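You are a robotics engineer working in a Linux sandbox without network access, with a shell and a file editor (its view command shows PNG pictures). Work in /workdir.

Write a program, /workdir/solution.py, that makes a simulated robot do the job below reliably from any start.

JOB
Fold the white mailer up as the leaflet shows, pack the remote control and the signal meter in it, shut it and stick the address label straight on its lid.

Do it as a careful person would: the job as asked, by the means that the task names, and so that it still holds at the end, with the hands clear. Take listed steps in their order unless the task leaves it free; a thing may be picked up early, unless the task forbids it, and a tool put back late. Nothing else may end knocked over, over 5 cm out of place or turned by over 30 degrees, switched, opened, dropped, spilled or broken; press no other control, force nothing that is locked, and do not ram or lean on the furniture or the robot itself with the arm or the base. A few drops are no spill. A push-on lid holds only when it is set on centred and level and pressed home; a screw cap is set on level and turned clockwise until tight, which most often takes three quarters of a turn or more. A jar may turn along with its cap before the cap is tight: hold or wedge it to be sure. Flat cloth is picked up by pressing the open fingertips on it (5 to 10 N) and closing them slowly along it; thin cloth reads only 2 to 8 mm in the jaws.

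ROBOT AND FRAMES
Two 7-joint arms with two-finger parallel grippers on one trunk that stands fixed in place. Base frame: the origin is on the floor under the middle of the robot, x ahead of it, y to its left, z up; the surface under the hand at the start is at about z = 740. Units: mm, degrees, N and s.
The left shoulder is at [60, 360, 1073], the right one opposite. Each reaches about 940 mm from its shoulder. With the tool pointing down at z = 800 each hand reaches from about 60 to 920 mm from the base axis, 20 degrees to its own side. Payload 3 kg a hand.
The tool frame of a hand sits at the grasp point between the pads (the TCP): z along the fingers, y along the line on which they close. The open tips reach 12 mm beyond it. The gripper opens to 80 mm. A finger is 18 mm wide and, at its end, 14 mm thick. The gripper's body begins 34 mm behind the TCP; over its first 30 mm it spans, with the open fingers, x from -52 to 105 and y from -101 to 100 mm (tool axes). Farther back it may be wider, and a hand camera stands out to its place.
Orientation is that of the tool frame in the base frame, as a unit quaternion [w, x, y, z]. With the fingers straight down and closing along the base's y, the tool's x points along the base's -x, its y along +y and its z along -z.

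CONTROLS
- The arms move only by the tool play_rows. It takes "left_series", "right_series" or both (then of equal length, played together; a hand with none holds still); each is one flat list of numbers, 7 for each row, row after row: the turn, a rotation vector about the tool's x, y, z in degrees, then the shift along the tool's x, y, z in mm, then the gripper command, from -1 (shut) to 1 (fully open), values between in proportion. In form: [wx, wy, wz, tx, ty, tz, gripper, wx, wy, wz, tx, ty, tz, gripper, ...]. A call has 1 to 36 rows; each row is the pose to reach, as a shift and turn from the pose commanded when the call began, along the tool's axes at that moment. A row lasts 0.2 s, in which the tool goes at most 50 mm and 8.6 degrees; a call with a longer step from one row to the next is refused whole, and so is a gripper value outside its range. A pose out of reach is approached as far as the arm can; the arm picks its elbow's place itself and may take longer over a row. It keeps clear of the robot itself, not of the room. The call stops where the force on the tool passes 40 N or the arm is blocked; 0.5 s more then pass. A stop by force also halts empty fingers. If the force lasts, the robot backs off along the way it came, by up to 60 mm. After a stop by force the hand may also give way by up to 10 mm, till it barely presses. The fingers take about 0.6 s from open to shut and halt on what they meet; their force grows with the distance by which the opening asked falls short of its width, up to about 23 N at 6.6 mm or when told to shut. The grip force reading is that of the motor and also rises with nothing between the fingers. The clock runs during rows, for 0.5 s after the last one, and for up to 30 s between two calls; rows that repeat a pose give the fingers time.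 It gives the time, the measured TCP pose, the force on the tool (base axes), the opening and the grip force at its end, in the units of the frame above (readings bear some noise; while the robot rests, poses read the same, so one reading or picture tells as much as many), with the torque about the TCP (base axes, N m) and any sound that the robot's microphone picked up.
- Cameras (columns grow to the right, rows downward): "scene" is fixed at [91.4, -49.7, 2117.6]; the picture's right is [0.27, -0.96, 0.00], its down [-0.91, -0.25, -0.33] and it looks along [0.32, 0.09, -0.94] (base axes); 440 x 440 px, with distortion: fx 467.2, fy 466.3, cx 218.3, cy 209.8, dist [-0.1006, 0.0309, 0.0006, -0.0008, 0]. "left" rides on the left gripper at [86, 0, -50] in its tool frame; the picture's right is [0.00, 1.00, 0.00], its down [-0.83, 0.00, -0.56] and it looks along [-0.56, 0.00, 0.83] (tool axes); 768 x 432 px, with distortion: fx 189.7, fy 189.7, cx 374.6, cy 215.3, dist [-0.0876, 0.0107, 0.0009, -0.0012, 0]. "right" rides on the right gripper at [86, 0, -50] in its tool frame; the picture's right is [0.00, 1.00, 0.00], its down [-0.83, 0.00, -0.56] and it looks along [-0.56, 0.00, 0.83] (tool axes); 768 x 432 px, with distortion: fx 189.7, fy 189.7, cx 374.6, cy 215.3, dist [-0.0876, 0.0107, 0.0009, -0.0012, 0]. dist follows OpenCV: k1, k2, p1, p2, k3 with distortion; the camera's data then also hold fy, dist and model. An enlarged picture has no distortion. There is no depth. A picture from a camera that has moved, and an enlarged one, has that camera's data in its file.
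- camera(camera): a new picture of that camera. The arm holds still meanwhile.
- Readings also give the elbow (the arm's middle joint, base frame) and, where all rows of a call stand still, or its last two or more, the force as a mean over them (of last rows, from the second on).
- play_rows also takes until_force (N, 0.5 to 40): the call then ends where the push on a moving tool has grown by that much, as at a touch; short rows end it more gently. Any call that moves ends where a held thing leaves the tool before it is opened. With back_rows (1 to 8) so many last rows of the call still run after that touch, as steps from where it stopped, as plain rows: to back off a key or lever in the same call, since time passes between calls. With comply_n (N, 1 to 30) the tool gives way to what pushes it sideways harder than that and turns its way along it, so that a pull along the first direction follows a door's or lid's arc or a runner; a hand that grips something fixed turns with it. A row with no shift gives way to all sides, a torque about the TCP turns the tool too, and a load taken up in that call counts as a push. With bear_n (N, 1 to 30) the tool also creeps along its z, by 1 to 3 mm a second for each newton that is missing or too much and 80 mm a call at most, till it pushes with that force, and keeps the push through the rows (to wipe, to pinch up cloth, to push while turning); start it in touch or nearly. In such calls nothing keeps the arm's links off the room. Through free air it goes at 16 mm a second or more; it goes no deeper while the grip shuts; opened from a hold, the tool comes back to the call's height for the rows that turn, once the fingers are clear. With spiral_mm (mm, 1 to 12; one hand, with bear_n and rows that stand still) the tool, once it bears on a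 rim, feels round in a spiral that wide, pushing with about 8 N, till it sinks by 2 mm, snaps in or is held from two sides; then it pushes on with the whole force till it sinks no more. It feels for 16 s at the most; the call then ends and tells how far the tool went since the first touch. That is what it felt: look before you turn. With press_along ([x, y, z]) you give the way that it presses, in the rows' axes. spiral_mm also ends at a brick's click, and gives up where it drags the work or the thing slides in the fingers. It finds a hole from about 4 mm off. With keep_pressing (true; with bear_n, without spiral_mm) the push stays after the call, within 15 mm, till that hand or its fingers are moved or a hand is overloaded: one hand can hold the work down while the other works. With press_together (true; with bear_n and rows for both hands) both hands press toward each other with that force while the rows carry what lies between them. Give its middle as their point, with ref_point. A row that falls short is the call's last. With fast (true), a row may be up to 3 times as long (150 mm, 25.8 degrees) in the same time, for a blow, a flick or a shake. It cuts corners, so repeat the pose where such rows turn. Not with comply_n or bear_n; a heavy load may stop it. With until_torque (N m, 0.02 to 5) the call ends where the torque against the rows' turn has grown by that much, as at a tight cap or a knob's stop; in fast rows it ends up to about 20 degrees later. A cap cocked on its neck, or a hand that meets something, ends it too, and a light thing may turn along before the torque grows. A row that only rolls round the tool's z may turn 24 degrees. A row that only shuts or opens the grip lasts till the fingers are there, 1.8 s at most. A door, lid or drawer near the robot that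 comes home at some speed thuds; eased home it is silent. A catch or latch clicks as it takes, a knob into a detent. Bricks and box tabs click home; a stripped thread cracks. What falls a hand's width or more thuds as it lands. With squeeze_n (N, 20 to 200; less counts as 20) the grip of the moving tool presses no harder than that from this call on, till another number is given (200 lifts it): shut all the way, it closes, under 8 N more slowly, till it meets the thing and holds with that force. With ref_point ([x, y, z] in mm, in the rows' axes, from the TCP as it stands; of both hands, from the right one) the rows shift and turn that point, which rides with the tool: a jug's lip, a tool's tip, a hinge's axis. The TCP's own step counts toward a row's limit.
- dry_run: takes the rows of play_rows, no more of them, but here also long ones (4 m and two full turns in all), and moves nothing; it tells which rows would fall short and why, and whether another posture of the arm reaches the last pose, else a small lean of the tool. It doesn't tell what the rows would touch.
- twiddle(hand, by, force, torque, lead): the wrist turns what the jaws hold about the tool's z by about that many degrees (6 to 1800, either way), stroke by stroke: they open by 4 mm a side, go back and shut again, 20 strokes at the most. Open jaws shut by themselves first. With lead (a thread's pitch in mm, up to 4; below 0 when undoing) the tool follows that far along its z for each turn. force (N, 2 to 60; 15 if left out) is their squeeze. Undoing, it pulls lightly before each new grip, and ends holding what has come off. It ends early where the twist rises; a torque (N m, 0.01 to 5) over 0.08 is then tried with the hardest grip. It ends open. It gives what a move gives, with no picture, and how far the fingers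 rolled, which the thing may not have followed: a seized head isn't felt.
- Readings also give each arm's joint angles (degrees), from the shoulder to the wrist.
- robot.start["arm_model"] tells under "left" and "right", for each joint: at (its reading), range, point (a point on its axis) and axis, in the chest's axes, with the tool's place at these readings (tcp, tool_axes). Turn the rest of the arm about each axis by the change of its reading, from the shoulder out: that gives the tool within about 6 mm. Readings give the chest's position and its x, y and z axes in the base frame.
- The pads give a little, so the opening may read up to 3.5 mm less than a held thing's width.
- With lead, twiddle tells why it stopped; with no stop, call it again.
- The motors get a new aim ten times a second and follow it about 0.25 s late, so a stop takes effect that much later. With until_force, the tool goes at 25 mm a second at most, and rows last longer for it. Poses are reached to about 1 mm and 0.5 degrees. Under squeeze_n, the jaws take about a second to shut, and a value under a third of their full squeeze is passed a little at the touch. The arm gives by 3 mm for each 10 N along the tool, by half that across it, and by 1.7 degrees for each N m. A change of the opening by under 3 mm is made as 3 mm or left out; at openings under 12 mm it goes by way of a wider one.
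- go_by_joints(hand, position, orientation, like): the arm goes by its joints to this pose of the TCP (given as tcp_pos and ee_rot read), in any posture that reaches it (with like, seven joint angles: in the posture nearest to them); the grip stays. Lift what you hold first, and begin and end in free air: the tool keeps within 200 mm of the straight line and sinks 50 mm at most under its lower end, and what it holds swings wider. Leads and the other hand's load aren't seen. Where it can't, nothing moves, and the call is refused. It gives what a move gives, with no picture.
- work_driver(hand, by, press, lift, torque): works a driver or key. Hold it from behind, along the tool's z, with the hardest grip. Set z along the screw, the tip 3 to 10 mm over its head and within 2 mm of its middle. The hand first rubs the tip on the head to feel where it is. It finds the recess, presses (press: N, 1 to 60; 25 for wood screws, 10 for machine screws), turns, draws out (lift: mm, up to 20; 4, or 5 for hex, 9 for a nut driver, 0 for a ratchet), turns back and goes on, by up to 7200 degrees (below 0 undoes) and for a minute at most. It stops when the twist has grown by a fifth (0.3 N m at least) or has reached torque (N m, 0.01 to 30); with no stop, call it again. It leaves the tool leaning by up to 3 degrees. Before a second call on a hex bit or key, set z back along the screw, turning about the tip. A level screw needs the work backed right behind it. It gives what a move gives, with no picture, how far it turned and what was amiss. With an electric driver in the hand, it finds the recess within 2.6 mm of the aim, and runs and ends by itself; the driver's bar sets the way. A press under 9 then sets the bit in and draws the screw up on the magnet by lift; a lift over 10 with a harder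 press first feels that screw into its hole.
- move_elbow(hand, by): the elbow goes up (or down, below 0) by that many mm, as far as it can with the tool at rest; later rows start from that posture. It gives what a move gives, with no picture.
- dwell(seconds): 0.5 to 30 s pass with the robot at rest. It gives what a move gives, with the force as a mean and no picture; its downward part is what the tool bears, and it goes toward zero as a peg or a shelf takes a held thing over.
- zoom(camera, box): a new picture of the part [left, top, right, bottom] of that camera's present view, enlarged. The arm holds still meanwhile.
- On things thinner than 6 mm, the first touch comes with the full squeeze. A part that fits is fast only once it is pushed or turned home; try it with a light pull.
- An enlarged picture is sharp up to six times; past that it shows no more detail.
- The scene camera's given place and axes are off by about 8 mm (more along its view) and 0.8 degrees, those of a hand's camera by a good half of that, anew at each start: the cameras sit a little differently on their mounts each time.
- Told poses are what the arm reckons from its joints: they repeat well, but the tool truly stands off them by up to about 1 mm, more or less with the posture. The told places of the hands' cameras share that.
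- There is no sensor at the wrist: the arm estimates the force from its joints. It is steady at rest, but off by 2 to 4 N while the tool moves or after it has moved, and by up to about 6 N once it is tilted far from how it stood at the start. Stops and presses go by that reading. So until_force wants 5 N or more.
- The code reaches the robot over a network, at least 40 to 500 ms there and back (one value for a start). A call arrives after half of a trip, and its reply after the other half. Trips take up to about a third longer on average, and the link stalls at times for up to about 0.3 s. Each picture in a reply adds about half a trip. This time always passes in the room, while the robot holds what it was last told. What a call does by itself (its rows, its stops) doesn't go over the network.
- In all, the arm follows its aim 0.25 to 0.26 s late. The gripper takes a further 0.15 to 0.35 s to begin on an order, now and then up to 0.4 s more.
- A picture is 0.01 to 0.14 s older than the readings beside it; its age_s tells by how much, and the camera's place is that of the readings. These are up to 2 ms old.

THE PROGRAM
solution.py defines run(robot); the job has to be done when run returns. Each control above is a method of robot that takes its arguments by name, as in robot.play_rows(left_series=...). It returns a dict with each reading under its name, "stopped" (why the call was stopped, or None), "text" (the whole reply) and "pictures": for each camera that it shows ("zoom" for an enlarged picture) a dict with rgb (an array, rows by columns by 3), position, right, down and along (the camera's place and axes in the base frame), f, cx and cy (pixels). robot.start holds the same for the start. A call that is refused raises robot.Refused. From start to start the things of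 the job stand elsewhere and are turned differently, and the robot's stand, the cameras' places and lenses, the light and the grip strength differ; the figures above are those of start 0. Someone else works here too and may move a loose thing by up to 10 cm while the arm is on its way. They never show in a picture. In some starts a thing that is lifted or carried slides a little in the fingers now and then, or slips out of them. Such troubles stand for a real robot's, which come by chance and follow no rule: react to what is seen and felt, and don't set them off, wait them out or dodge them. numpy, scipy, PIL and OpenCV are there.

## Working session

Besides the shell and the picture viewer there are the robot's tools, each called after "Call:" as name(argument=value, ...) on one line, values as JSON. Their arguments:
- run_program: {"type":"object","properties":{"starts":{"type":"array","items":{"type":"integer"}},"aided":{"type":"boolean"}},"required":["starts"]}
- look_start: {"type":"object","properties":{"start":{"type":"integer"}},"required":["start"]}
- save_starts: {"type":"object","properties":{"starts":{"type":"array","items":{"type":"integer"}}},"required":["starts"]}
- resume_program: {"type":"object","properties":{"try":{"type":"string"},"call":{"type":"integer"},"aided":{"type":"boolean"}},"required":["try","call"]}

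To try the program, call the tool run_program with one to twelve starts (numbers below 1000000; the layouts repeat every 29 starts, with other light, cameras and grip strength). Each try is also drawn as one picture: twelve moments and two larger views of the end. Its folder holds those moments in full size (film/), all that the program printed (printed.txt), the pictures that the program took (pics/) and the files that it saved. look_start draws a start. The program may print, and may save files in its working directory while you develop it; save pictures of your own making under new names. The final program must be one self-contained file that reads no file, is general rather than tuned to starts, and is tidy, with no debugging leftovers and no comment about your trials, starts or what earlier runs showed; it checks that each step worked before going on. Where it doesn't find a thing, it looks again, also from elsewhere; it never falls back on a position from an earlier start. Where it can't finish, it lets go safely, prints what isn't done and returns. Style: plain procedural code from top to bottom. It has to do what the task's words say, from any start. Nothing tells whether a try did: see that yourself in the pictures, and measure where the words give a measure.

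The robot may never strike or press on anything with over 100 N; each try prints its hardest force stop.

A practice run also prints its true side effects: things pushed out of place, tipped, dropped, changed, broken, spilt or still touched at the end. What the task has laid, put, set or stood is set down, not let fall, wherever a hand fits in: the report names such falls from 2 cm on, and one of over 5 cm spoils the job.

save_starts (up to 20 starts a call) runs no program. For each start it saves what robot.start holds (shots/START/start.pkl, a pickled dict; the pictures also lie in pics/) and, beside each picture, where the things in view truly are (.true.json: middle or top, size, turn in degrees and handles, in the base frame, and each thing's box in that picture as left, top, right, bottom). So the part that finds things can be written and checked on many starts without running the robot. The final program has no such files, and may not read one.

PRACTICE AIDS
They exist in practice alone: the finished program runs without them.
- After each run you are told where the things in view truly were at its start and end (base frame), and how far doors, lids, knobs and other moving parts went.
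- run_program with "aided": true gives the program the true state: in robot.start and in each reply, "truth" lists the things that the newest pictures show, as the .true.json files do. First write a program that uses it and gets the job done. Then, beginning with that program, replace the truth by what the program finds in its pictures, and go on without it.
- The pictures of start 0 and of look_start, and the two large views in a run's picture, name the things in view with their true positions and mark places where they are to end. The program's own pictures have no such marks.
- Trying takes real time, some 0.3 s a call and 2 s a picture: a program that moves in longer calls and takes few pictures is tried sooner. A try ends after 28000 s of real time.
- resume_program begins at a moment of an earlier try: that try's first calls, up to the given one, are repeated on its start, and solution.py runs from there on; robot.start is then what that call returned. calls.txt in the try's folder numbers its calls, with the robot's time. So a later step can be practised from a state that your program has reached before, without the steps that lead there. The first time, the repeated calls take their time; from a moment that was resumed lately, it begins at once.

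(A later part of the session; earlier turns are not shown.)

```bash
cd /workdir && grep -E "####|==|TROUBLE" runs/121_start160/log.txt | cut -c1-220 | sed -n '60,140p'; cat src/f_pack.py | sed -n 1,140p
```

```text
[444 953s] #### step 6 folding the ears in
[444 953s] == work_place cpu 0.6 ears [441.9  33.  -90.3] -> [441.9  33.  -90.3]
[478 1048s] == fit_box cpu 1.1 [440.5  31.9 -90.3] share 0.93 box err uv[-0.9 -0.5] yaw -0.3 (age 0) front=90 back=84/84 lid=-77/-78 tuck=70/67 lw=93/91 lfe=90/86 lbe=90/88 rw=92/90 rfe=90/86 rbe=90/88
[478 1048s] #### step 7 rolling a side wall
[478 1048s] == work_place cpu 0.4 right [440.5  31.9 -90.3] -> [440.5  31.9 -90.3]
[524 1162s] == fit_box cpu 1.1 [438.9  32.1 -90.2] share 0.94 box err uv[-0.1 -0.1] yaw -0.2 (age 0) front=93 back=88/88 lid=-78/-78 tuck=70/67 lw=93/91 lfe=90 lbe=90/88 rw=92/90 rfe=90/89 rbe=90/89 ro=90/90 rt=45/94 ri=
[524 1162s] #### step 8 rolling a side wall
[524 1162s] == work_place cpu 0.4 left [438.9  32.1 -90.2] -> [438.9  32.1 -90.2]
[571 1275s] == fit_box cpu 0.9 [436.4  32.1 -89.8] share 0.95 box err uv[-0.1 -0.6] yaw 0.2 (age 0) front=92 back=90 lid=-79/-78 tuck=70/67 lw=93/91 lfe=90 lbe=90/89 lo=90/90 lt=78/94 li=90 rw=92/90 rfe=90 rbe=90/89 ro=9
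[571 1275s] #### step 9 packing the remote
[575 1283s] == find cpu 0.6 remote False 0.00 
[575 1283s] == relocate cpu 0.6 remote moved inf [696. 528. -10.] remote err uv[ 357.8 -349.5] yaw -87.0 (age 0)
[580 1290s] == find cpu 0.6 remote True 0.00 [276. 256.  75.]
[583 1297s] == find cpu 0.6 remote True 0.00 [276. 260.  70.]
[584 1297s] == relocate cpu 0.6 remote moved 1.5 [275.5 257.   74.6] remote err uv[-0.9 -0.8] yaw -2.4 (age 0)
[587 1304s] TROUBLE the remote was not between the fingers  achieve:1873 <lambda>:1907 pack:1550 pick_up:1478
[594 1316s] == fit_box cpu 0.3 [436.5  32.4 -89.9] share 0.94 box err uv[-0.4 -0.5] yaw 0.1 (age 0) front=92 back=90 lid=-79/-78 tuck=70/67 lw=93/91 lfe=90 lbe=90/89 lo=90/90 lt=90/94 li=90 rw=92/90 rfe=90 rbe=90/89 ro=9
[596 1316s] == lies_inside cpu 0.0 False
[600 1325s] == find cpu 0.6 remote True 0.00 [276. 256.  75.]
[601 1325s] == relocate cpu 0.6 remote moved 2.3 [274.6 256.7  75.9] remote err uv[-1.4  0.1] yaw -1.1 (age 0)
[603 1329s] == find cpu 0.6 remote True 0.00 [276. 260.  75.]
[604 1329s] == relocate cpu 0.6 remote moved 2.2 [275.5 256.9  74.6] remote err uv[-1.  -0.7] yaw -2.4 (age 0)
[607 1337s] TROUBLE the remote was not between the fingers  achieve:1873 <lambda>:1907 pack:1550 pick_up:1478
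[613 1348s] == fit_box cpu 0.3 [436.3  32.2 -89.8] share 0.95 box err uv[-0.2 -0.7] yaw 0.2 (age 0) front=92 back=90 lid=-79/-78 tuck=70/67 lw=94/91 lfe=90 lbe=90/89 lo=90/90 lt=90/94 li=90 rw=92/90 rfe=90 rbe=90/89 ro=9
[615 1348s] == lies_inside cpu 0.0 False
[619 1358s] == find cpu 0.7 remote True 0.00 [276. 256.  70.]
[620 1358s] == relocate cpu 0.7 remote moved 2.0 [274.7 257.2  75.8] remote err uv[-0.8  0.1] yaw -1.2 (age 0)
[622 1362s] == find cpu 0.7 remote True 0.00 [276. 260.  75.]
[623 1362s] == relocate cpu 0.7 remote moved 2.3 [275.7 256.7  74.6] remote err uv[-1.1 -1. ] yaw -2.4 (age 0)
[626 1370s] TROUBLE the remote was not between the fingers  achieve:1873 <lambda>:1907 pack:1550 pick_up:1478
[632 1382s] == fit_box cpu 0.3 [436.4  32.2 -89.8] share 0.96 box err uv[-0.2 -0.6] yaw 0.2 (age 0) front=92 back=90 lid=-79/-78 tuck=70/67 lw=93/91 lfe=90 lbe=90/89 lo=90/90 lt=90/94 li=90 rw=92/90 rfe=90 rbe=90/89 ro=9
[634 1382s] == lies_inside cpu 0.0 False
[638 1391s] == find cpu 0.6 remote True 0.00 [276. 256.  70.]
[639 1391s] == relocate cpu 0.7 remote moved 2.0 [274.9 256.8  75.8] remote err uv[-1.2 -0.2] yaw -1.2 (age 0)
[641 1395s] == find cpu 0.6 remote True 0.00 [276. 260.  75.]
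[642 1395s] == relocate cpu 0.7 remote moved 2.0 [275.8 256.6  74.7] remote err uv[-1.2 -1.1] yaw -2.3 (age 0)
[645 1403s] TROUBLE the remote was not between the fingers  achieve:1873 <lambda>:1907 pack:1550 pick_up:1478
[651 1414s] == fit_box cpu 0.3 [436.4  32.2 -89.9] share 0.94 box err uv[-0.2 -0.6] yaw 0.1 (age 0) front=92 back=90 lid=-79/-78 tuck=69/67 lw=94/91 lfe=90 lbe=90/89 lo=90/90 lt=90/94 li=90 rw=93/90 rfe=90 rbe=90/89 ro=9
[653 1414s] == lies_inside cpu 0.0 False
[653 1414s] TROUBLE packing the remote failed  run:1935 fill_box:1907 achieve:2106 achieve:1879


# ---------------------------------------------------------------- the remote control and the meter

def item_grip(where, camera, z, opening=0, roll=0):
    return at(0, 0, z, tool(camera, roll, 90, where), opening, where=where)


def hindrance(name, camera, things):
    """How deep a hand that takes an item would be in some other things."""
    return intrusion(heights(things), item_grip(place(name), camera, 6, SIZES[name][1] + 24))


def camera_side(hand, name):
    """The azimuth of the end of an item at which a hand's camera has more room, on the hand's own side if may be."""
    sides = (0, 180) if SIDE[hand] * unit(world[name, "yaw"])[1] < 0 else (180, 0)
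    return min(sides, key=lambda camera: hindrance(name, camera, ("box", "label", "leaflet")))


def sight_item(name):
    """Bring the nearer hand over an item and see where that lies now. Gives the hand."""
    hand = "left" if world[name, "y"] > world["box", "y"] else "right"
    bring_hands({hand: item_grip(place(name), camera_side(hand, name), 200, 80), OTHER[hand]: aside(OTHER[hand])})
    if relocate(hand, name) == np.inf:
        search_for(name)
    return hand


def pick_up(hand, name):
    """Take an item from the table by its long sides. Gives the side of it on which the camera is."""
    breadth = SIZES[name][1]
    for _ in range(4):
        camera = camera_side(hand, name)
        if hindrance(name, camera, ("box",)):
            raise Trouble(f"the {name} lies too near the mailer")
        if wrist_roll(hand, item_grip(place(name), camera, 75)) > 60:
            rise()
            travel(hand, item_grip(place(name), camera, 200, 80))
        go(hand, item_grip(place(name), camera, 75, 80), mm=25)
        moved = relocate(hand, name)
        if moved < 12:
            break
        if moved == np.inf:
            search_for(name)
    else:
        raise Trouble(f"the {name} does not lie still")
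    camera = min((0, 180), key=lambda side: np.linalg.norm(tool(side, where=place(name)) - arm[hand][1]))
    go(hand, item_grip(place(name), camera, 32, breadth + 22), mm=12)
    if not go(hand, item_grip(place(name), camera, 6, breadth + 22), mm=5, until_force=9):
        raise Trouble(f"a finger came down on something by the {name}")
    if abs(jaws(hand, 0, 6) - breadth) > 4:
        raise Trouble(f"the {name} was not between the fingers")
    arm["holding"] = (hand, place(name), camera)
    carry(hand, name, item_grip(place(name), camera, 40))
    return camera


def carry(hand, name, *way):
    go(hand, *way, mm=20, degrees=6)
    if abs(width(hand) - SIZES[name][1]) > 6:
        arm["holding"] = None
        raise Trouble(f"the {name} slipped out of the fingers")


def set_down(hand, where, camera):
    go(hand, item_grip(where, camera, 40), mm=20, degrees=6)
    go(hand, item_grip(where, camera, 5), mm=3, until_force=7)
    arm["holding"] = None
    jaws(hand, width(hand) + 16)
    go(hand, shifted(hand, (0, 0, 60)), mm=20)


def search_for(name):
    """Look over the whole table for a thing that is not where it was."""
    rise()
    for x in (420, 560):
        bring_hands({hand: watching(hand, x, 30 - SIDE[hand] * 280, 400) for hand in HANDS})
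        if find([wide_view(hand) for hand in HANDS], name):
            return
    raise Trouble(f"the {name} was not found")


def park(name, taken):
    """Lay an item down on the nearest free part of the table."""
    hand = sight_item(name)
    camera, start = pick_up(hand, name), place(name)
    things = ["label", "leaflet", *(other for other in loose_items() if other != name)]
    busy = taken | (heights(["box", *things]) > 0) | ~on_table(15) | (abs(GRID[..., 1]) < 310)
    room = cv2.distanceTransform(np.uint8(~busy), cv2.DIST_L2, 5) * CELL
    top, outline = heights(["box", *things]), rim(footprint(name), 10)[0][:, :2]
    options = []
    for middle in GRID[::4, ::4][room[::4, ::4] > 30]:
        for swing in (0, 45, -45, 90, -90):
            where = np.array([*middle, start[2] + swing])
            gap = under(room, laid(outline, where)).min()
            options.append((np.linalg.norm(middle - start[:2]) + abs(swing) / 2 + 12 * max(0, 40 - gap), *where))
    for _, *where in sorted(options):
        pose = item_grip(where, camera, 6, 80)
        if within_reach(hand, pose) and wrist_roll(hand, pose) < 130 and not intrusion(top, pose):
            carry(hand, name, item_grip(start, camera, 130), item_grip(where, camera, 130))
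            set_down(hand, where, camera)
            set_place(name, where)
            return
    raise Trouble(f"there is no free place for the {name}")


def draw_away(name):
    """Drag the box from an item that lies too near it for a hand."""
    start = place("box")
    places = start + [(x, y, 0) for x in range(-100, 101, 20) for y in range(-160, 161, 20)]
    spots = spread_over(filled([(rectangle(-96, 96, -55, 180), 0)]), places)
    gaps = np.linalg.norm(spots - place(name)[:2], axis=-1).min(axis=1)
    cost = np.linalg.norm(places - start, axis=1) + 5 * np.maximum(0, 120 - gaps) + crowding("packing", places, 12)
    drag(between(start, places[np.argmin(cost)]))
    look({})


def pack(name):
    """Lower an item lengthwise into the box, till it or the palm is just short of touching."""
    hand = sight_item(name)
    if hindrance(name, camera_side(hand, name), ("box",)):
        draw_away(name)
        hand = sight_item(name)
    camera, where = pick_up(hand, name), place("box")
    inside, beside = mirrored(hand, 0), (*laid((SIDE[hand] * 190, 0), where), where[2])
    z = 31 if world["packed"] else 19.5
    carry(hand, name, item_grip(place(name), camera, 135))
    if wrist_roll(hand, item_grip(beside, inside, 135)) > 120:
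        travel(hand, item_grip(beside, inside, 150))
    carry(hand, name, item_grip(beside, inside, 120))
    carry(hand, name, item_grip(where, inside, 120, roll=4), item_grip(where, inside, 80, roll=4))
    go(hand, item_grip(where, inside, z, roll=4), mm=3.5, until_force=8)
    if tip(hand)[2] > z + 14:
        raise Trouble(f"the {name} caught on the rim")
    arm["holding"] = None
    jaws(hand, SIZES[name][1] + 7)
    go(hand, shifted(hand, (0, 0, 110)), mm=15)


def lies_inside(name):
```

```bash
cd /workdir && sed -n '1,48p' runs/121_start160/log.txt | cut -c1-260; sed -n 1,141p src/c_look.py
```

```text
[1 2s] play survey:852 | l [507.1 230.4 317.3] F[ 1.2 -0.2  1.5] w80.0 q[  7  -5   7 122   4  77  13] | r [ 506.9 -170.3  317.3] F[-1.3 -0.1 -1.2] w80.0 q[ 11  -2  10 119   6  77  19]   box@[451.   2.   1.]169 remote@[366. 236.   8.]131 meter@[552. 160.   8.]-
[2 2s] camera wide_view:399 {'camera': 'left'}
[3 2s] camera wide_view:399 {'camera': 'right'}
[3 2s] == find cpu 0.8 box True 0.00 [444.   0. 170.]
[3 2s] == find cpu 0.6 leaflet True 0.00 [708.  20. -86.]
[3 2s] == find cpu 1.1 label True 0.00 [ 440. -400. -110.]
[3 2s] == find cpu 0.7 remote True 0.00 [692. 524. -10.]
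[3 2s] == find cpu 0.7 meter True 0.00 [548. 164. -10.]
[4 9s] play calibrate:837 | l [-20.1 -67.6 187.6] F[-0.2 -0.1  2. ] w80.0 q[ 17  11  16 124   6  58  30] | r [-67.1 198.2 188.2] F[ 1.6  0.2 -0.9] w80.0 q[ 10   2   9 136   5  57  15]   
[5 9s] zoom close_view:676 {'camera': 'left', 'box': [132, 0, 444, 322]}
[6 9s] zoom close_view:676 {'camera': 'right', 'box': [310, 0, 622, 319]}
[7 14s] play calibrate:837 | l [ 16.4 -91.2 197.5] F[-1.3 -1.8  1.4] w80.0 q[ 15  -3  20 142   2  41 -56] | r [-40.4 232.3 198.3] F[ 2.  -0.8 -0.7] w80.0 q[ 14 -14   4 154   1  40 -73]   
[8 14s] zoom close_view:676 {'camera': 'left', 'box': [215, 117, 527, 328]}
[9 14s] zoom close_view:676 {'camera': 'right', 'box': [242, 115, 499, 326]}
[10 18s] play calibrate:837 | l [-33.7 -65.1 228.4] F[-2.5 -0.5 -0.2] w80.0 q[  16    3   19  130   -2   48 -144] | r [-78.4 191.3 228.4] F[0.4 0.7 0. ] w80.0 q[  24   -8   -4  143   -1   46 -160]   
[11 18s] zoom close_view:676 {'camera': 'left', 'box': [320, 0, 583, 291]}
[12 18s] zoom close_view:676 {'camera': 'right', 'box': [153, 0, 435, 289]}
[13 23s] play calibrate:837 | l [-48.3 -72.  267.3] F[-0.7 -0.8  0.3] w80.0 q[ 17   1  17 125   0  54 -56] | r [-94.9 191.7 267.7] F[ 0.9  0.2 -0.3] w80.0 q[ 17  -9   2 137   0  52 -71]   
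[14 23s] zoom close_view:676 {'camera': 'left', 'box': [205, 93, 478, 292]}
[15 23s] zoom close_view:676 {'camera': 'right', 'box': [285, 91, 510, 292]}
[16 28s] play calibrate:837 | l [-20.5 -68.3 247.8] F[-2.1 -0.5  1.2] w80.0 q[ 18   6  15 120   7  67  30] | r [-67.5 198.1 247.9] F[-0.5 -0.2 -0.6] w80.0 q[ 12  -4   6 132   6  66  15]   
[17 28s] zoom close_view:676 {'camera': 'left', 'box': [174, 3, 431, 297]}
[18 28s] zoom close_view:676 {'camera': 'right', 'box': [321, 11, 582, 295]}
[18 28s] == calibrate cpu 1.7 [450.6   2.2 169.5] box err uv[ 0.4 -0.2] yaw 0.5 (age 0) mounts [ 3.9 -2.3 -7.9  0.2 -0.3 -0.1 -3.1  5.1  1.  -0.1 -0.1  0.3]
[18 28s] == find cpu 0.6 leaflet True 0.00 [712.  24. -86.]
[18 28s] == find cpu 1.2 label True 0.00 [ 440. -392. -110.]
[18 28s] == find cpu 0.7 remote True 0.00 [696. 528. -10.]
[18 28s] == find cpu 0.7 meter True 0.00 [552. 160. -10.]
[18 28s] == survey cpu 9.0 edge 246.0 ends (np.float64(-672.0), np.float64(520.0)) leaflet [712.  24. -86.] box [450.6   2.2 169.5] box err uv[ 0.4 -0.2] yaw 0.5 (age 0); remote [696. 528. -10.] remote err uv[   3.9 -440.6] yaw 39.0 (age 0); meter [552. 160. -
[18 28s] #### step 1 raising the front wall
[18 28s] == work_place cpu 1.8 front [ 450.6    2.2 -190.5] -> [422. -24. -90.]
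[19 38s] go_b bring_hands:761 | r [-118.4  326.2  247.6] F[ 0.9 -0.5  1.1] w80.0 q[  4  -3  -2 131   1  67   2]   
[20 39s] go_b bring_hands:765 | l [ -70.7 -173.7  200.5] F[-0.8 -1.   1. ] w80.0 q[ 24   6  -1 130   0  44  12]   
[21 41s] play bring_hands:766 | l [ -70.7 -173.6  200.4] F[-0.8 -1.   0.9] w80.0 q[ 24   6  -1 130   0  44  12] | r [-118.3  326.3  247.7] F[ 0.8 -0.6  1. ] w80.0 q[  4  -3  -2 131   0  67   2]   
[22 41s] camera wide_view:399 {'camera': 'left'}
[22 41s] == find cpu 0.7 meter True 0.00 [552. 160. -10.]
[23 41s] zoom close_view:676 {'camera': 'left', 'box': [333, 105, 419, 216]}
[23 41s] == relocate cpu 0.7 meter moved 0.7 [552.4 159.8 -10.3] meter err uv[ 0.4 -0.2] yaw -0.3 (age 0)
[24 45s] play pick_up:1465 | l [ -71.  -173.9   74.9] F[-1.1 -0.5  0.9] w80.0 q[ 23  22  -1 131   0  28  12]   
[25 45s] camera wide_view:399 {'camera': 'left'}
[25 45s] == find cpu 0.6 meter True 0.00 [548. 160. -10.]
[26 45s] zoom close_view:676 {'camera': 'left', 'box': [295, 107, 457, 297]}
[26 45s] == relocate cpu 0.7 meter moved 5.0 [547.8 161.7 -10.2] meter err uv[-4.4  1. ] yaw -0.2 (age 0)
[27 49s] play pick_up:1474 | l [ -66.7 -175.1   31.8] F[-1.6 -1.2  1. ] w72.0 q[ 23  27  -1 131   0  22  12]   
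[28 51s] play pick_up:1475 | l [ -66.5 -174.2    6.2] F[-1.4 -1.4  3.5] w72.0 q[ 23  31  -1 130   0  19  12]   
[29 53s] play pick_up:1477 | l [ -66.6 -174.3    6.2] F[-1.4 -1.5  3.3] w49.4 q[ 23  31  -1 130   0  19  12]   
[30 55s] play carry:1485 | l [ -65.8 -174.6   39.9] F[-1.7 -0.5  0.8] w49.4 q[ 23  26  -1 131   0  23  12]   meter@[ -70.6 -174.6   42. ]-179
[31 59s] play carry:1485 | l [ -17.  -399.7  129.9] F[-1.4  1.1  1.8] w49.4 q[  6   8 -10 141   2  31 -16]   meter@[ -21.7 -399.5  132. ]-179


# ---------------------------------------------------------------- looking

def rise(height=200):
    """Take both hands straight up to a height above the table, as far as they can go."""
    for hand in (arm["busy"], OTHER[arm["busy"]]):
        if arm[hand][0][2] < TABLE + height - 5:
            go(hand, shifted(hand, (0, 0, TABLE + height - arm[hand][0][2])), slack=60)


def watching(hand, x, y, z=330, camera=270, tilt=15):
    """The pose that holds a hand's camera over a point of the table, or as near to it as the arm reaches."""
    position, axes, opening = at(-y, x, z, tool(mirrored(hand, camera), tilt, 270, SQUARE), 80, CAMERA, SQUARE)
    wrist = (position - 210 * axes[:, 2] - SHOULDER[hand]) * (1, 1, 0)
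    return position - wrist * max(0, 1 - 750 / np.linalg.norm(wrist)), axes, opening


def aside(hand):
    return watching(hand, 440, -SIDE[hand] * 340)


def bring_hands(poses, *elbows):
    """Take both hands through free air to two poses, the one whose way is clearer first."""
    rise()
    room = {hand: np.linalg.norm(poses[hand][0][:2] - arm[OTHER[hand]][0][:2]) for hand in HANDS}
    first, second = sorted(HANDS, key=room.get, reverse=True)
    postures = {hand: np.add(natural_joints(hand, *poses[hand][:2]), change) for hand, change in elbows}
    try:
        travel(first, poses[first], postures.get(first))
    except Trouble:
        travel(second, aside(second))
        travel(first, poses[first], postures.get(first))
    travel(second, poses[second], postures.get(second))
    move({hand: [poses[hand]] * 3 for hand in HANDS})


def overhead(camera=270, tilt=15, apart=135, ahead=-35, z=330):
    """Poses that hold the two cameras left and right above the middle of the mailer."""
    points = corners(plates("box"))
    x, y, _ = (points.min(axis=0) + points.max(axis=0)) / 2
    return {hand: watching(hand, x + ahead, y - SIDE[hand] * apart, z, camera, tilt) for hand in HANDS}


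def swings(hinge):
    """The angles at which a hinge is looked for."""
    return np.arange(-114 if hinge == "lid" else 0, 130 if hinge.endswith(("front", "back", "tuck", "wing")) else 91, 6)


def partly_raised():
    """States in which a back wall may be left that was let go early. The lid's weight can rock the floor up."""
    level = [{"back": wall, "lid": -0.75 * wall, "left back ear": 0, "right back ear": 0} for wall in (0, 16, 32, 48)]
    return level + [dict(state, floor=0.6 * state["back"]) for state in level[1:]]


def fit_box(views, aims):
    """Fit the mailer from the angles aimed at, the last known ones and searched ones. Gives the best fit's share."""
    known, fits = dict(world), []
    starts = [({}, {}), (aims, {}), ({}, {hinge: swings(hinge) for hinge in aims})][:3 if aims else 1]
    for guess, choices in starts + [(state, {}) for state in partly_raised() if "back" in aims]:
        spread = {name: 3 for name in PANELS if name not in world["fast"]} | dict.fromkeys((*aims, *guess), 20)
        world.update(known, **guess)
        search(views, {**choices, **round_about(6, 2)})
        fit_edges(views, "box", loose("box", 20, 10), (12, 6))
        search(views, choices)
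        tally = fit_edges(views, "box", {**loose("box", 10, 5), **spread}, (6, 4, 2.5, 1.5, 1.5))
        score = sum(3 * found - 2 * sought for sought, found in tally.values()) + 25 * (guess is aims)
        fits.append((score, share(tally), dict(world)))
    _, found, best = max(fits, key=lambda fit: fit[0])
    world.update(best)
    world.update({name: min(world[name], 90.0) for name in PANELS if name.endswith(("ear", "lid"))})
    return found


def look(aims):
    """Measure the mailer from above. Hinges that may stand anywhere are given with the angles aimed at."""
    bring_hands(overhead())
    before = dict(world)
    for attempt in range(3):
        if attempt:
            world.update(before)
            bring_hands(overhead(z=280 + 70 * attempt))
            views = [wide_view(hand) for hand in HANDS]
            if world["back"] < 30:
                find(views, "box", place("box") if attempt == 1 else None)
            else:
                if "lid" not in world["fast"] and "lid" not in aims:
                    aims = {**aims, "lid": world["lid"]}
                hinge = next(iter(aims), "lid")
                angles = swings(hinge) if aims else [world["lid"]]
                find_folded(views, 170 * attempt, np.arange(-60, 61, 10), hinge, angles[::-3])
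                find_folded(views, 40, np.arange(-12, 13, 3), hinge, angles[::-2])
            bring_hands(overhead())
        if fit_box([close_view(hand, "box") for hand in HANDS], aims) > 0.55:
            return
    raise Trouble("the mailer was not found")


def calibrate():
    """Find how the hand cameras sit on their mounts, from pictures of the flat blank taken from three sides."""
    mounts = {(hand, k): 4 if k < 3 else 0.5 for hand in HANDS for k in range(6)}
    for _ in range(3):
        views = []
        for poses in (overhead(z=270), overhead(0, 0, 250, 0, 260), overhead(90, 0, 130, 130, 290),
                      overhead(0, 0, 220, 60, 330), overhead()):
            move({hand: [pose] for hand, pose in poses.items()})
            views += [close_view(hand, "box") for hand in HANDS]
        world.update(dict.fromkeys(mounts, 0.0))
        fit_edges(views, "box", {**loose("box", 30, 10), **mounts}, (20, 14, 10, 6, 4, 2.5, 1.5))
        if min(share(fit_edges([view], "box", loose("box", 0.01, 0.01), (2,))) for view in views) > 0.6:
            return
        world.update(dict.fromkeys(mounts, 0.0))
        find([wide_view(hand) for hand in HANDS], "box")
    raise Trouble("the flat mailer could not be measured")


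def survey():
    """Find the table and everything on it."""
    views, names = [], ("box", "leaflet", "label", *ITEMS)
    for x, apart, z in ((440, 200, 400), (540, 330, 370), (360, 140, 450)):
        move({hand: [watching(hand, x, 30 - SIDE[hand] * apart, z)] for hand in HANDS})
        views += [wide_view(hand) for hand in HANDS]
        find_table(views)
        if all(find(views, name) for name in names):
            break
    else:
        raise Trouble("not all of the things were found")
    calibrate()
    find_table(views)
    for name in names[1:]:
        find(views, name, place(name))


def relocate(hand, name):
    """Measure a loose thing from where the hand is. Tells how far it lay from where it was last seen."""
    before = place(name)
    view = wide_view(hand)
    if not find([view], name, before):
        return np.inf
    fit_edges([close_view(hand, name)], name, loose(name, 10, 8))
    return np.linalg.norm(place(name)[:2] - before[:2]) + abs(wrap(place(name)[2] - before[2], 180))
```

```bash
cd /workdir && cat src/h_run.py; ls runs/121_start160 runs/121_start160/film; cat dev/debug.py | head -120
```

```text
# ---------------------------------------------------------------- the job

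def let_go(hand):
    """Lay down or release whatever a hand may hold, and take it up."""
    if arm["holding"] and arm["holding"][0] == hand:
        _, where, camera = arm["holding"]
        go(hand, shifted(hand, (0, 0, TABLE + 150 - arm[hand][0][2])), item_grip(where, camera, 135), mm=20)
        set_down(hand, where, camera)
    if arm[hand][0][2] < TABLE + 180:
        if 0.8 < width(hand) < 14 or width(hand) > arm[hand][2] + 2:
            jaws(hand, width(hand) + (24 if width(hand) < 30 else 6), slack=99)
        lift_off(hand, TABLE + 200 - arm[hand][0][2])


def recover(trouble):
    """Get both hands clear, first the one that was at work."""
    print("Trouble:", trouble)
    for hand in (arm["busy"], OTHER[arm["busy"]], arm["busy"]):
        try:
            let_go(hand)
        except (Trouble, arm["robot"].Refused) as more:
            print("Trouble:", more)
        arm[hand] = (*measured(hand), arm[hand][2])
    arm["holding"] = None


def achieve(what, step, done, stage=None, **aims):
    """Do a step and look at the result: twice if need be, then twice more with the mailer in another place.

    The aims are the angles at which the step should leave some hinges.
    """
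    for attempt in range(4):
        if stage:
            make_ready(stage, [place("box")] if attempt == 2 else [])
        try:
            step()
        except (Trouble, arm["robot"].Refused) as trouble:
            recover(trouble)
        look(aims)
        if done():
            return
    raise Trouble(what + " failed")


def fasten(*hinges):
    """Note hinges that are now held square."""
    world["fast"] = world["fast"] + hinges
    world.update(dict.fromkeys(hinges, 90.0))


def fold_box():
    wings = dict.fromkeys(("left wing", "right wing"), 90)
    achieve("raising the front wall", raise_front_wall, lambda: world["front"] > 72, "front", front=88)
    achieve("creasing the tuck flap", crease_tuck, lambda: world["tuck"] > 45, "flaps", tuck=66)
    achieve("creasing the wings", crease_wings, lambda: min(map(world.get, wings)) > 70, "flaps", **wings)
    achieve("raising the back wall", raise_back_wall, lambda: world["back"] > 77, "ears", back=83, lid=-77, front=85)
    for hand in ("right", "left"):
        ears = dict.fromkeys((hand + " back ear", hand + " front ear"), 87)
        achieve("folding the ears in", lambda: fold_ears(hand), lambda: min(map(world.get, ears)) > 65, "ears", **ears)
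    for hand in ("right", "left"):
        clicks = arm["clicks"]
        achieve("rolling a side wall", lambda: roll_side(hand),
                lambda: arm["clicks"] > clicks and world[hand + " outer"] > 82, hand,
                **dict.fromkeys(SIDE_PANELS[hand], 90))
        fasten("back", hand + " front ear", hand + " back ear", *SIDE_PANELS[hand])


def fill_box():
    for name in ITEMS:
        achieve("packing the " + name, lambda: pack(name), lambda: lies_inside(name))
        world["packed"].append(name)


def shut_box():
    """The box is first turned with its front to the hand that is to bring the label."""
    front = world["front hand"] = choose_label_grip(HANDS, False)[0]
    make_ready("lid")
    achieve("swinging the lid up", lambda: swing_lid(front, OTHER[front]), lambda: world["lid"] > -10, lid=10)
    achieve("shutting the lid", lambda: tuck_in(front, OTHER[front]), lambda: world["lid"] > 84, lid=90, tuck=90)
    fasten("lid", "tuck", "left wing", "right wing")


def label_box():
    achieve("laying the label on the lid", lambda: lay_label(world["front hand"]), label_is_on)
    achieve("sticking the label on", lambda: press_label(world["front hand"]), label_is_on)


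def run(robot):
    arm.update(robot=robot, reply=robot.start, clicks=0, holding=None, busy="right")
    arm.update({hand: (*measured(hand), 80) for hand in HANDS})
    world.update({(hand, k): 0.0 for hand in HANDS for k in range(6)}, **dict.fromkeys(PANELS, 0.0))
    world.update(packed=[], fast=("floor",))
    set_place("box", (0, 0, 0))
    parts = [("finding the things", survey), ("folding the mailer", fold_box), ("packing it", fill_box),
             ("shutting it", shut_box), ("labelling it", label_box)]
    while parts:
        try:
            parts[0][1]()
        except (Trouble, robot.Refused) as trouble:
            recover(trouble)
            print("Not done:", ", ".join(name for name, _ in parts))
            return
        parts.pop(0)
    print("The mailer is folded, packed, shut and labelled.")
runs/121_start160:
calls.txt
film
film.png
log.txt
pics
printed.txt
snap.pkl
solution.py
state01.pkl
state02.pkl
state03.pkl
state04.pkl
state05.pkl
state06.pkl
state07.pkl
state08.pkl
state09.pkl
v002.pkl
v003.pkl
v005.pkl
v006.pkl
v008.pkl
v009.pkl
v011.pkl
v012.pkl
v014.pkl
v015.pkl
v017.pkl
v018.pkl
v022.pkl
v023.pkl
v025.pkl
v026.pkl
v040.pkl
v041.pkl
v059.pkl
v060.pkl
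v087.pkl
v088.pkl
v116.pkl
v117.pkl
v133.pkl
v134.pkl
v150.pkl
v151.pkl
v178.pkl
v179.pkl
v220.pkl
v221.pkl
v235.pkl
v236.pkl
v261.pkl
v262.pkl
v288.pkl
v289.pkl
v303.pkl
v304.pkl
v337.pkl
v338.pkl
v365.pkl
v366.pkl
v380.pkl
v381.pkl
v409.pkl
v410.pkl
v443.pkl
v444.pkl
v477.pkl
v478.pkl
v523.pkl
v524.pkl
v570.pkl
v571.pkl
v575.pkl
v579.pkl
v580.pkl
v583.pkl
v584.pkl
v593.pkl
v594.pkl
v595.pkl
v596.pkl
v600.pkl
v601.pkl
v603.pkl
v604.pkl
v612.pkl
v613.pkl
v614.pkl
v615.pkl
v619.pkl
v620.pkl
v622.pkl
v623.pkl
v631.pkl
v632.pkl
v633.pkl
v634.pkl
v638.pkl
v639.pkl
v641.pkl
v642.pkl
v650.pkl
v651.pkl
v652.pkl
v653.pkl

runs/121_start160/film:
00_0s.png
01_45s.png
02_93s.png
03_141s.png
04_224s.png
05_319s.png
06_496s.png
07_684s.png
08_843s.png
09_997s.png
10_1234s.png
11_1417s.png


# ================================================================ development layer
import pickle, sys, time, traceback, base64, zlib
np.set_printoptions(precision=1, suppress=True, linewidth=220)
D = dict(n=0, k=0, truth={}, clock=0, views=[], cpu=0)
LOG = open("log.txt", "w")


def log(*a):
    print("[%d %.0fs]" % (D["n"], D["clock"]), *a, file=LOG, flush=True)


def where_am_i():
    names = [f.name + ":" + str(f.lineno) for f in traceback.extract_stack() if f.name not in (
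        "go", "move", "<lambda>", "achieve", "fold_box", "run", "fill_box", "shut_box", "label_box", "jaws", "travel", "by_joints", "call",
        "where_am_i", "_achieve", "<module>", "_run", "wait", "wrapped") and "solution" in f.filename]
    return names[-1] if names else ""


class Proxy:
    def __init__(s, r, start):
        s._r, s.start, s.Refused = r, start, r.Refused

    def __getattr__(s, name):
        f = getattr(s._r, name)

        def call(**kw):
            SNAP[D["n"]] = pickle.dumps(dict(world={k: v for k, v in world.items() if k[-1] != "lens"},
                                             arm={k: v for k, v in arm.items() if k not in ("robot", "reply")}))
            D["n"] += 1
            try:
                r = f(**kw)
            except s.Refused as e:
                log("REFUSED", name, where_am_i(), e)
                raise
            D["clock"] = r.get("clock", D["clock"])
            for t in r.get("truth", []):
                D["truth"][t["name"].replace("white mailer ", "")] = dict(t, n=D["n"])
            if name in ("camera", "zoom"):
                log(name, where_am_i(), kw)
            else:
                old, arm["reply"] = arm["reply"], r
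                hands = [h for h in HANDS if h + "_series" in kw or kw.get("hand") == h] or HANDS
                log(name[:4], where_am_i(), *[f"| {h[0]} {tip(h)} F{force(h)} w{width(h):.1f}" + (
                    " q%s" % np.round(r[h + "_joint angles"]).astype(int) if JOINTS or name == "go_by_joints" else "") for h in hands],
                    r.get("heard") or "", *[f"SHORT {k[0]} {v}"[:130] for k, v in r.items() if "out of reach" in k], ("STOP " + r["stopped"].split("(the r")[0].replace("the force on the tool ", "")[11:70]) if r["stopped"] else "", changes())
                arm["reply"] = old
            return r
        return call


TN = {"front": "front wall", "back": "back wall", "lid": "lid", "tuck": "tuck flap"}
for _s in HANDS:
    TN.update({_s + " wing": _s + " lid wing", _s + " front ear": _s + " front ear", _s + " back ear": _s + " back ear",
               _s + " outer": _s + " outer wall", _s + " top": _s + " wall top", _s + " inner": _s + " inner wall"})
THING = {"box": "white mailer", "remote": "remote control", "meter": "signal meter", "label": "address label"}


def against_truth(name):
    t = D["truth"].get(THING[name])
    if not t or ("box", "x") not in world or (name, "x") not in world:
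        return ""
    d = place(name)[:2] - t["centre"][:2]
    d = d @ spin(t["yaw"])[:2, :2]
    return f"{name} err uv{d} yaw {wrap(world[name, 'yaw'] - t['yaw'], 360 if name in ('box', 'label') else 180):.1f} (age {D['n'] - t['n']})"


def short(name):
    return "".join(w[0] for w in name.split()) if " " in name else name


def hinge_report():
    out = []
    for name, true in TN.items():
        t = D["truth"].get(true)
        now = t["now"] if t and D["n"] - t["n"] < 4 else None
        if abs(world[name]) > 4 or (now and abs(now) > 4):
            out.append(f"{short(name)}={world[name]:.0f}" + ("" if now is None else f"/{now:.0f}"))
    return " ".join(out)


SNAP, SHOWN, FINE = {}, {}, 1.5


def changes():
    out = []
    for name, true in TN.items():
        t = D["truth"].get(true)
        if t and t["n"] == D["n"] and abs(t["now"] - SHOWN.get(name, 0)) > FINE:
            SHOWN[name] = t["now"]
            out.append(f"{short(name)}={t["now"]:.{int(FINE<1)}f}")
    for name, true in THING.items():
        t = D["truth"].get(true)
        if t and t["n"] == D["n"]:
            now = np.array([*t["centre"], t["yaw"]], float)
            if abs(now - SHOWN.get(name, now + 9)).max() > 1.2:
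                SHOWN[name] = now
                out.append(f"{name}@{along_box(now[:3] - point(0, 0, 0))}{wrap(now[3] - world['box', 'yaw']):.0f}" + (f"t{t['tilt']}" if t.get("tilt") else ""))
    return " ".join(out)


def slim():
    w = dict(world)
    for h in HANDS:
        if (h, "lens") in w:
            w[h, "lens"] = {k: (np.zeros(v.shape, np.uint8) if k == "rgb" else v) for k, v in w[h, "lens"].items() if k != "tones"}
    return w


def traced(name, after):
    plain = globals()[name]

    def wrapped(*a, **kw):
        t = time.process_time()
        r = plain(*a, **kw)
        log("==", name, "cpu %.1f" % (time.process_time() - t), after(r, *a))
        return r
    globals()[name] = wrapped
```

```bash
cd /workdir && grep -n "^def \|^[A-Z_]* =" src/b_vision.py && sed -n '/^def wide_view/,/^def find_folded/p' src/b_vision.py
```

```text
5:def both_halves(half):
9:EAR = np.array([(92.3, 54.7), (135, 54.7), (139, 58.5), (139, 92.5), (114, 107), (92.3, 108.3)])
10:WING = np.array([(84.5, 113), (92, 114), (100, 117.5), (108, 123.5), (116, 131.5), (124, 142), (133, 155),
12:INNER = np.array([(161.8, -48.7), (217, -45.5), (217, -9), (220, -9), (220, 9), (217, 9), (217, 45.5), (161.8, 48.7)])
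15:PANELS = {
30:SIDE_PANELS = {side: (side + " outer", side + " top", side + " inner") for side in HANDS}
33:SIZES = {"remote": (132, 40, 0, 16), "meter": (90, 50, 0, 17), "label": (60, 84, 75, 75), "leaflet": (420, 0, 0, 0)}
36:COLOURS = {"box": (-1.4, 0, 1), "remote": (-2, 0, 0), "meter": (0, 1, -1), "label": (0, 1, 0)}
39:def plates(name):
56:def rim(outline, spacing=5):
72:def as_view(hand, picture):
86:def rays(view, points):
91:def project(view, points):
104:def in_sight(view, points):
113:def sample(image, pixels):
117:def wide_view(hand):
122:def corners(shape):
127:def silhouette(view, shape, scale=1.0):
137:def outline_marks(view, shape):
158:def edge_offsets(image, pixels, out, scale, reach):
172:def fit_edges(views, name, spread, reaches=(10, 6, 4, 2.5, 1.5, 1.5)):
213:def share(tally, *names):
219:def loose(name, mm, degrees):
225:CELL = 4.0
226:GRID = np.stack(np.meshgrid(np.arange(60, 1160, CELL), np.arange(-760, 840, CELL), indexing="ij"), -1)
229:def cells(points):
234:def likeness(tones, kind):
251:def standing(*names):
265:def table_map(views, kind, height, behind=()):
278:def stencil(outlines, yaw, grow=0, radius=300):
289:def best_match(terms, yaws, radius, allowed=True):
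306:BLANK = [panel[3] for panel in PANELS.values()]
307:FEEDER = rectangle(-60, 60, -20, 100)
308:LEAFLET = rectangle(-210, 210, 0, 195)
311:def footprint(name):
317:def covered(outlines, where, grow=0):
325:def find_table(views):
337:def on_table(margin=0):
342:def plan_view():
350:def find(views, name, near=None):
384:def close_view(hand, name, margin=30):
398:def tones_over(hand, us, vs, z):
406:def shadow(view, height):
415:def find_folded(views, mm, yaws, hinge, angles):
429:def search(views, choices):
448:def round_about(mm, degrees):
def wide_view(hand):
    world[hand, "lens"] = as_view(hand, arm["robot"].camera(camera=hand)["pictures"][hand])
    return world[hand, "lens"]


def corners(shape):
    return np.vstack([origin + outline @ axes[:, :2].T + face * half * axes[:, 2]
                      for axes, origin, outline, half in shape.values() for face in (-1, 1)])


def silhouette(view, shape, scale=1.0):
    """The pixels that a shape covers."""
    mask = np.zeros([int(size * scale) for size in view["rgb"].shape[:2]], np.uint8)
    for axes, origin, outline, half in shape.values():
        faces = origin + outline @ axes[:, :2].T + np.array([-half, half])[:, None, None] * axes[:, 2]
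        pixels = np.int32(((project(view, faces) + 0.5) * scale - 0.5) * 16)
        cv2.fillConvexPoly(mask, cv2.convexHull(pixels.reshape(-1, 2)), 1, shift=4)
    return mask


def outline_marks(view, shape):
    """Points of a shape that lie on its silhouette: plate, place in the plate, pixel, way out, pixels a mm."""
    mask = silhouette(view, shape)
    marks = []
    for name, (axes, origin, outline, half) in shape.items():
        points, normals = rim(outline)
        middle = origin + points @ axes.T
        pixels = project(view, middle)
        run = project(view, middle + np.cross(normals, (0, 0, 1)) @ axes.T) - pixels
        out = run[:, ::-1] * (1, -1) / (np.linalg.norm(run, axis=1, keepdims=True) + 1e-9)
        out *= np.sign(np.sum(out * (project(view, middle + normals @ axes.T) - pixels), axis=1, keepdims=True))
        points[:, 2] = half * np.sign(np.sum(out * (project(view, middle + axes[:, 2]) - pixels), axis=1))
        edge = origin + points @ axes.T
        pixels = project(view, edge)
        scale = view["f"] / np.linalg.norm(edge - view["position"], axis=1)
        beyond = pixels[:, None] + out[:, None] * (1.5 + scale[:, None, None] * np.array([[0.5], [3.0]]))
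        free = (sample(mask, np.round(beyond)).max(axis=1) == 0) & in_sight(view, edge)
        marks += [(name, *mark) for mark in zip(points[free], pixels[free], out[free], scale[free])]
    return [np.array(column) for column in zip(*marks)]


def edge_offsets(image, pixels, out, scale, reach):
    """How far out from each mark, in mm, the image falls most steeply, and by how much it falls there."""
    steps = np.linspace(-1, 1, 41) * (reach * scale[:, None] + 2.5)
    sideways = out[:, None, ::-1] * (1, -1) * scale[:, None, None]
    line = pixels[:, None] + steps[..., None] * out[:, None]
    fall = sum(sample(image, line + k * sideways - out[:, None]) - sample(image, line + k * sideways + out[:, None])
               for k in (-1.5, 0, 1.5)) / 3
    best = np.argmax((fall * np.exp(-np.linspace(-0.8, 0.8, 41) ** 2))[:, 3:-3], axis=1) + 3
    rows = np.arange(len(best))
    near = best[:, None] + np.arange(-3, 4)
    weight = np.maximum(fall[rows[:, None], near] - 0.7 * fall[rows, best][:, None], 0) + 1e-9
    return np.sum(weight * steps[rows[:, None], near], axis=1) / weight.sum(axis=1) / scale, fall[rows, best]


def fit_edges(views, name, spread, reaches=(10, 6, 4, 2.5, 1.5, 1.5)):
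    """Adjust the entries of world named in spread till the thing's outline lies on the edges in the views.

    Returns, for each plate, how many of its marks were looked for and how many lay on an edge.
    """
    keys = list(spread)
    before, sigma = np.array([world[key] for key in keys]), np.array([spread[key] for key in keys], float)
    images = [cv2.GaussianBlur(view["tones"] @ np.float32(COLOURS[name]), (0, 0), 0.8) for view in views]
    tally = {}
    for reach in reaches:
        shape = plates(name)
        seen = [(view, marks, *edge_offsets(image, *marks[2:], reach))
                for view, image in zip(views, images) if (marks := outline_marks(view, shape))]
        if not seen:
            return {}
        offsets, falls = (np.concatenate([entry[k] for entry in seen]) for k in (2, 3))
        slopes = []
        for key in keys:
            world[key] += 0.1
            shape = plates(name)
            slope = []
            for view, (owners, points, pixels, out, scale), _, _ in seen:
                moved = np.empty_like(points)
                for plate, (axes, origin, _, _) in shape.items():
                    moved[owners == plate] = origin + points[owners == plate] @ axes.T
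                slope.append(np.sum((project(view, moved) - pixels) * out, axis=1) / scale / 0.1)
            slopes.append(np.concatenate(slope))
            world[key] -= 0.1
        slopes = np.array(slopes).T
        now, step = np.array([world[key] for key in keys]), np.zeros(len(keys))
        for tolerance in np.array([1, 0.6, 0.4, 0.3]) * max(reach, 2):
            weight = np.clip(falls / 0.2 - 0.4, 0, 1) / (1 + ((offsets - slopes @ step) / tolerance) ** 2) ** 2
            step = np.linalg.solve(slopes.T * weight @ slopes + np.diag(sigma ** -2),
                                   slopes.T * weight @ offsets + (before - now) / sigma ** 2)
        world.update(zip(keys, now + step))
        owners = np.concatenate([entry[1][0] for entry in seen])
        good = (abs(offsets - slopes @ step) < 1.5) & (falls > 0.12)
        tally = {plate: (np.sum(owners == plate), np.sum(good[owners == plate])) for plate in shape}
    return tally


def share(tally, *names):
    """The share of the marks of these plates, or of all, that lay on an edge."""
    sought, found = np.sum([(0, 0)] + [tally[name] for name in names or tally if name in tally], axis=0)
    return found / max(sought, 5)


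def loose(name, mm, degrees):
    return {(name, "x"): mm, (name, "y"): mm, (name, "yaw"): degrees}


# ---------------------------------------------------------------- finding things on the table

CELL = 4.0
GRID = np.stack(np.meshgrid(np.arange(60, 1160, CELL), np.arange(-760, 840, CELL), indexing="ij"), -1)


def cells(points):
    """Column and row of the table's map for points (x, y)."""
    return ((np.asarray(points)[..., :2] - GRID[0, 0]) / CELL)[..., ::-1]


def likeness(tones, kind):
    """From 0 to 1: how much each pixel looks like a kind of surface."""
    red, green, blue = np.moveaxis(tones + 0.02, -1, 0)
    grey = np.clip(np.log(blue / red) / 0.2 - 1.25, 0, 1)
    if kind == "card":
        return grey * np.clip(green / 0.4 - 3, 0, 1)
    if kind == "dark":
        return grey * np.clip(5 - red / 0.2, 0, 1)
    if kind == "yellow":
        return np.clip(np.log(green / blue) / 0.2 - 1.3, 0, 1)
    if kind == "wood":
        return np.clip(3 - np.maximum(abs(np.log(blue / red)), 2 * abs(np.log(green / red))) / 0.12, 0, 1)
    if kind == "shade":
        return np.clip(green / 4, 0, 1)
    return grey


def standing(*names):
    """The feeder and the leaflet as plates, a little larger than they are, and the drop in front of the table."""
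    shape = {}
    if "floor" in names:
        shape["floor"] = (np.eye(3), np.array([world["edge"] + 8, 0, TABLE]), rectangle(-300, 0, -700, 700), 0)
    if "label" in names:
        shape["feeder"] = (spin(world["label", "yaw"]), point(0, 0, 40, place("label")),
                           rectangle(-70, 70, -50, 110), 42)
    if "leaflet" in names:
        shape["leaflet"] = (spin(world["leaflet", "yaw"]) @ turn((1, 0, 0), 54), point(0, 0, 0, place("leaflet")),
                            rectangle(-220, 220, 0, 340), 8)
    return shape


def table_map(views, kind, height, behind=()):
    """A map of a level plane over the table: the mean likeness in the views that show it, one half where none does."""
    points = np.dstack([GRID, np.full(GRID.shape[:2], TABLE + height)])
    total, weight = np.full(GRID.shape[:2], 0.5e-6), 1e-6
    for view in views:
        steepness = (view["position"][2] - TABLE) / np.linalg.norm(points - view["position"], axis=-1)
        pixels = project(view, points)
        trust = in_sight(view, points) * steepness ** 4 * (sample(silhouette(view, standing(*behind)), pixels) == 0)
        total += trust * likeness(sample(view["tones"], pixels), kind)
        weight += trust
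    return np.float32(total / weight)


def stencil(outlines, yaw, grow=0, radius=300):
    """Outlines turned by yaw and grown by some mm, drawn round the middle of a square of map cells."""
    size = int(radius / CELL)
    mask = np.zeros((2 * size + 1, 2 * size + 1), np.uint8)
    for outline in outlines:
        cv2.fillPoly(mask, [np.int32((laid(outline, (0, 0, yaw))[:, ::-1] / CELL + size) * 16)], 1, shift=4)
    if grow:
        mask = cv2.distanceTransform(1 - mask, cv2.DIST_L2, 5) <= grow / CELL
    return np.float32(mask)


def best_match(terms, yaws, radius, allowed=True):
    """The place where the sum of some terms (map, weight, outlines, rim's breadth or 0 for the inside) is highest."""
    best = (-np.inf, None)
    for yaw in yaws:
        score = 0
        for image, weight, outlines, breadth in terms:
            mask = stencil(outlines, yaw, radius=radius)
            if breadth:
                mask = stencil(outlines, yaw, breadth, radius) - mask
            score = score + weight * cv2.filter2D(image, -1, mask / mask.sum())
        score = np.where(allowed, score, -np.inf)
        cell = np.unravel_index(np.argmax(score), score.shape)
        if score[cell] > best[0]:
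            best = (score[cell], (*GRID[cell], yaw))
    return best


BLANK = [panel[3] for panel in PANELS.values()]
FEEDER = rectangle(-60, 60, -20, 100)
LEAFLET = rectangle(-210, 210, 0, 195)


def footprint(name):
    length, breadth = SIZES[name][:2]
    body = rectangle(-length / 2, length / 2, -breadth / 2, breadth / 2)
    return {"label": FEEDER, "leaflet": LEAFLET}.get(name, body)


def covered(outlines, where, grow=0):
    """The cells of the map that some outlines cover at a place."""
    mask = np.zeros(GRID.shape[:2], np.uint8)
    for outline in outlines:
        cv2.fillPoly(mask, [np.int32(cells(laid(outline, where)) * 16)], 1, shift=4)
    return cv2.distanceTransform(1 - mask, cv2.DIST_L2, 5) <= grow / CELL


def find_table(views):
    """Note the ends of the wooden top and its front edge, where it meets a lighter floor with a crosswise grain."""
    wood = np.mean(table_map(views, "wood", 0)[abs(GRID[:, 0, 0] - 700) < 160], axis=0)
    gain, across = np.cumsum(wood - 0.3), GRID[0, :, 1]
    world["ends"] = (across[np.argmin(gain[across < 0])], across[np.argmax(gain)])
    ahead = (GRID[:, 0, 0] > 190) & (GRID[:, 0, 0] < 480)
    beside = (abs(across - np.mean(world["ends"])) < 560) & (abs(across) > 250)
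    outward, sideways = (slope[ahead][:, beside] for slope in np.gradient(np.log(table_map(views, "shade", 0))))
    planks = np.mean(abs(sideways) > abs(outward), axis=1)
    world["edge"] = GRID[ahead][np.argmax(np.cumsum(planks - 0.43) - 20 * np.median(outward, axis=1)), 0, 0] - CELL / 2


def on_table(margin=0):
    return ((GRID[..., 0] > world["edge"] + margin) & (GRID[..., 0] < world["edge"] + 660 - margin)
            & (GRID[..., 1] > world["ends"][0] + margin) & (GRID[..., 1] < world["ends"][1] - margin))


def plan_view():
    """The outlines of the mailer's panels from above, in its own frame, as it is folded now."""
    outlines = []
    for axes, origin, outline, _ in plates("box").values():
        outlines.append(along_box(origin + outline @ axes[:, :2].T - point(0, 0, 0))[:, :2])
    return outlines


def find(views, name, near=None):
    """Search the views for a thing, anywhere or near a point, and note its place. Tells whether it was there."""
    allowed = on_table(-20)
    if near is not None:
        allowed = allowed & (np.linalg.norm(GRID - near[:2], axis=-1) < 170)
    if name == "box":
        card = table_map(views, "card", corners(plates("box"))[:, 2].mean() - TABLE)
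        terms = [(card, 1, plan_view(), 0), (card, -1, plan_view(), 24)]
        yaws, radius, enough = range(-180, 180, 5), 320, 0.5
    elif name == "leaflet":
        paper = table_map(views, "grey", 0) * ~covered(plan_view(), place("box"), 6)
        foot, beside = rectangle(-215, 215, 0, 40), rectangle(222, 260, 0, 40)
        terms = [(paper, 1, [foot], 0), (paper, -1, [-foot], 0), (paper, -0.3, [beside, beside * (-1, 1)], 0),
                 (table_map(views, "card", 0), 0.3, [foot + (0, 60)], 0)]
        yaws, radius, enough = range(-120, -59, 2), 280, 0.7
    elif name == "label":
        card, dark = table_map(views, "card", 75), table_map(views, "dark", 75)
        sheet, beside = rectangle(-30, 30, -42, 42), rectangle(36, 52, -10, 90)
        terms = [(card, 1, [sheet], 0), (card, -1, [sheet], 12),
                 (dark, 1, [beside, beside * (-1, 1), rectangle(-36, 36, 50, 90)], 0)]
        yaws, radius, enough = range(-180, 180, 5), 120, 1.2
    else:
        own, wood = (table_map(views, kind, 14, ("label", "leaflet"))
                     for kind in ("dark" if name == "remote" else "yellow", "wood"))
        body = [footprint(name)]
        terms = [(own, 1, body, 0), (own, -1, body, 20), (wood, -0.5, body, 0)]
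        yaws, radius, enough = range(-90, 90, 5), 100, 0.3 if name == "remote" else 0.25
        allowed = allowed & ~covered(plan_view(), place("box"), 0 if world["front"] < 60 else 12)
    score, where = best_match(terms, yaws, radius, allowed)
    if score > enough:
        set_place(name, where)
    return score > enough


def close_view(hand, name, margin=30):
    """An enlarged picture of a thing, from where the hand is."""
    position, axes = measured(hand)
    lens = dict(world[hand, "lens"], position=position + axes @ CAMERA, tool=axes)
    points = corners(plates(name))
    pixels = project(lens, points)
    border = margin * lens["f"] / np.linalg.norm(points - lens["position"], axis=1).min()
    size = np.array(lens["rgb"].shape[1::-1])
    low = np.clip(pixels.min(axis=0) - border, 0, size - 60)
    high = np.clip(pixels.max(axis=0) + border, low + 60, size)
    box = [int(number) for number in (*low, *high)]
    return as_view(hand, arm["robot"].zoom(camera=hand, box=box)["pictures"]["zoom"])


def tones_over(hand, us, vs, z):
    """The red, green and blue that a hand's camera sees over a level rectangle of the mailer's frame."""
    view = close_view(hand, "box")
    grid = np.stack(np.meshgrid(np.arange(*us), np.arange(*vs), [z]), -1)[:, :, 0]
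    pixels = project(view, point(0, 0, 0) + grid @ spin(world["box", "yaw"]).T)
    return sample(view["tones"], pixels).reshape(-1, 3).T


def shadow(view, height):
    """The outlines of the mailer's panels as a view shows them against a level plane, from the mailer's origin."""
    eye, outlines = view["position"], []
    for axes, origin, outline, _ in plates("box").values():
        ray = origin + outline @ axes[:, :2].T - eye
        outlines.append(eye[:2] + ray[:, :2] * (TABLE + height - eye[2]) / ray[:, 2:] - place("box")[:2])
    return outlines


def find_folded(views, mm, yaws, hinge, angles):
```

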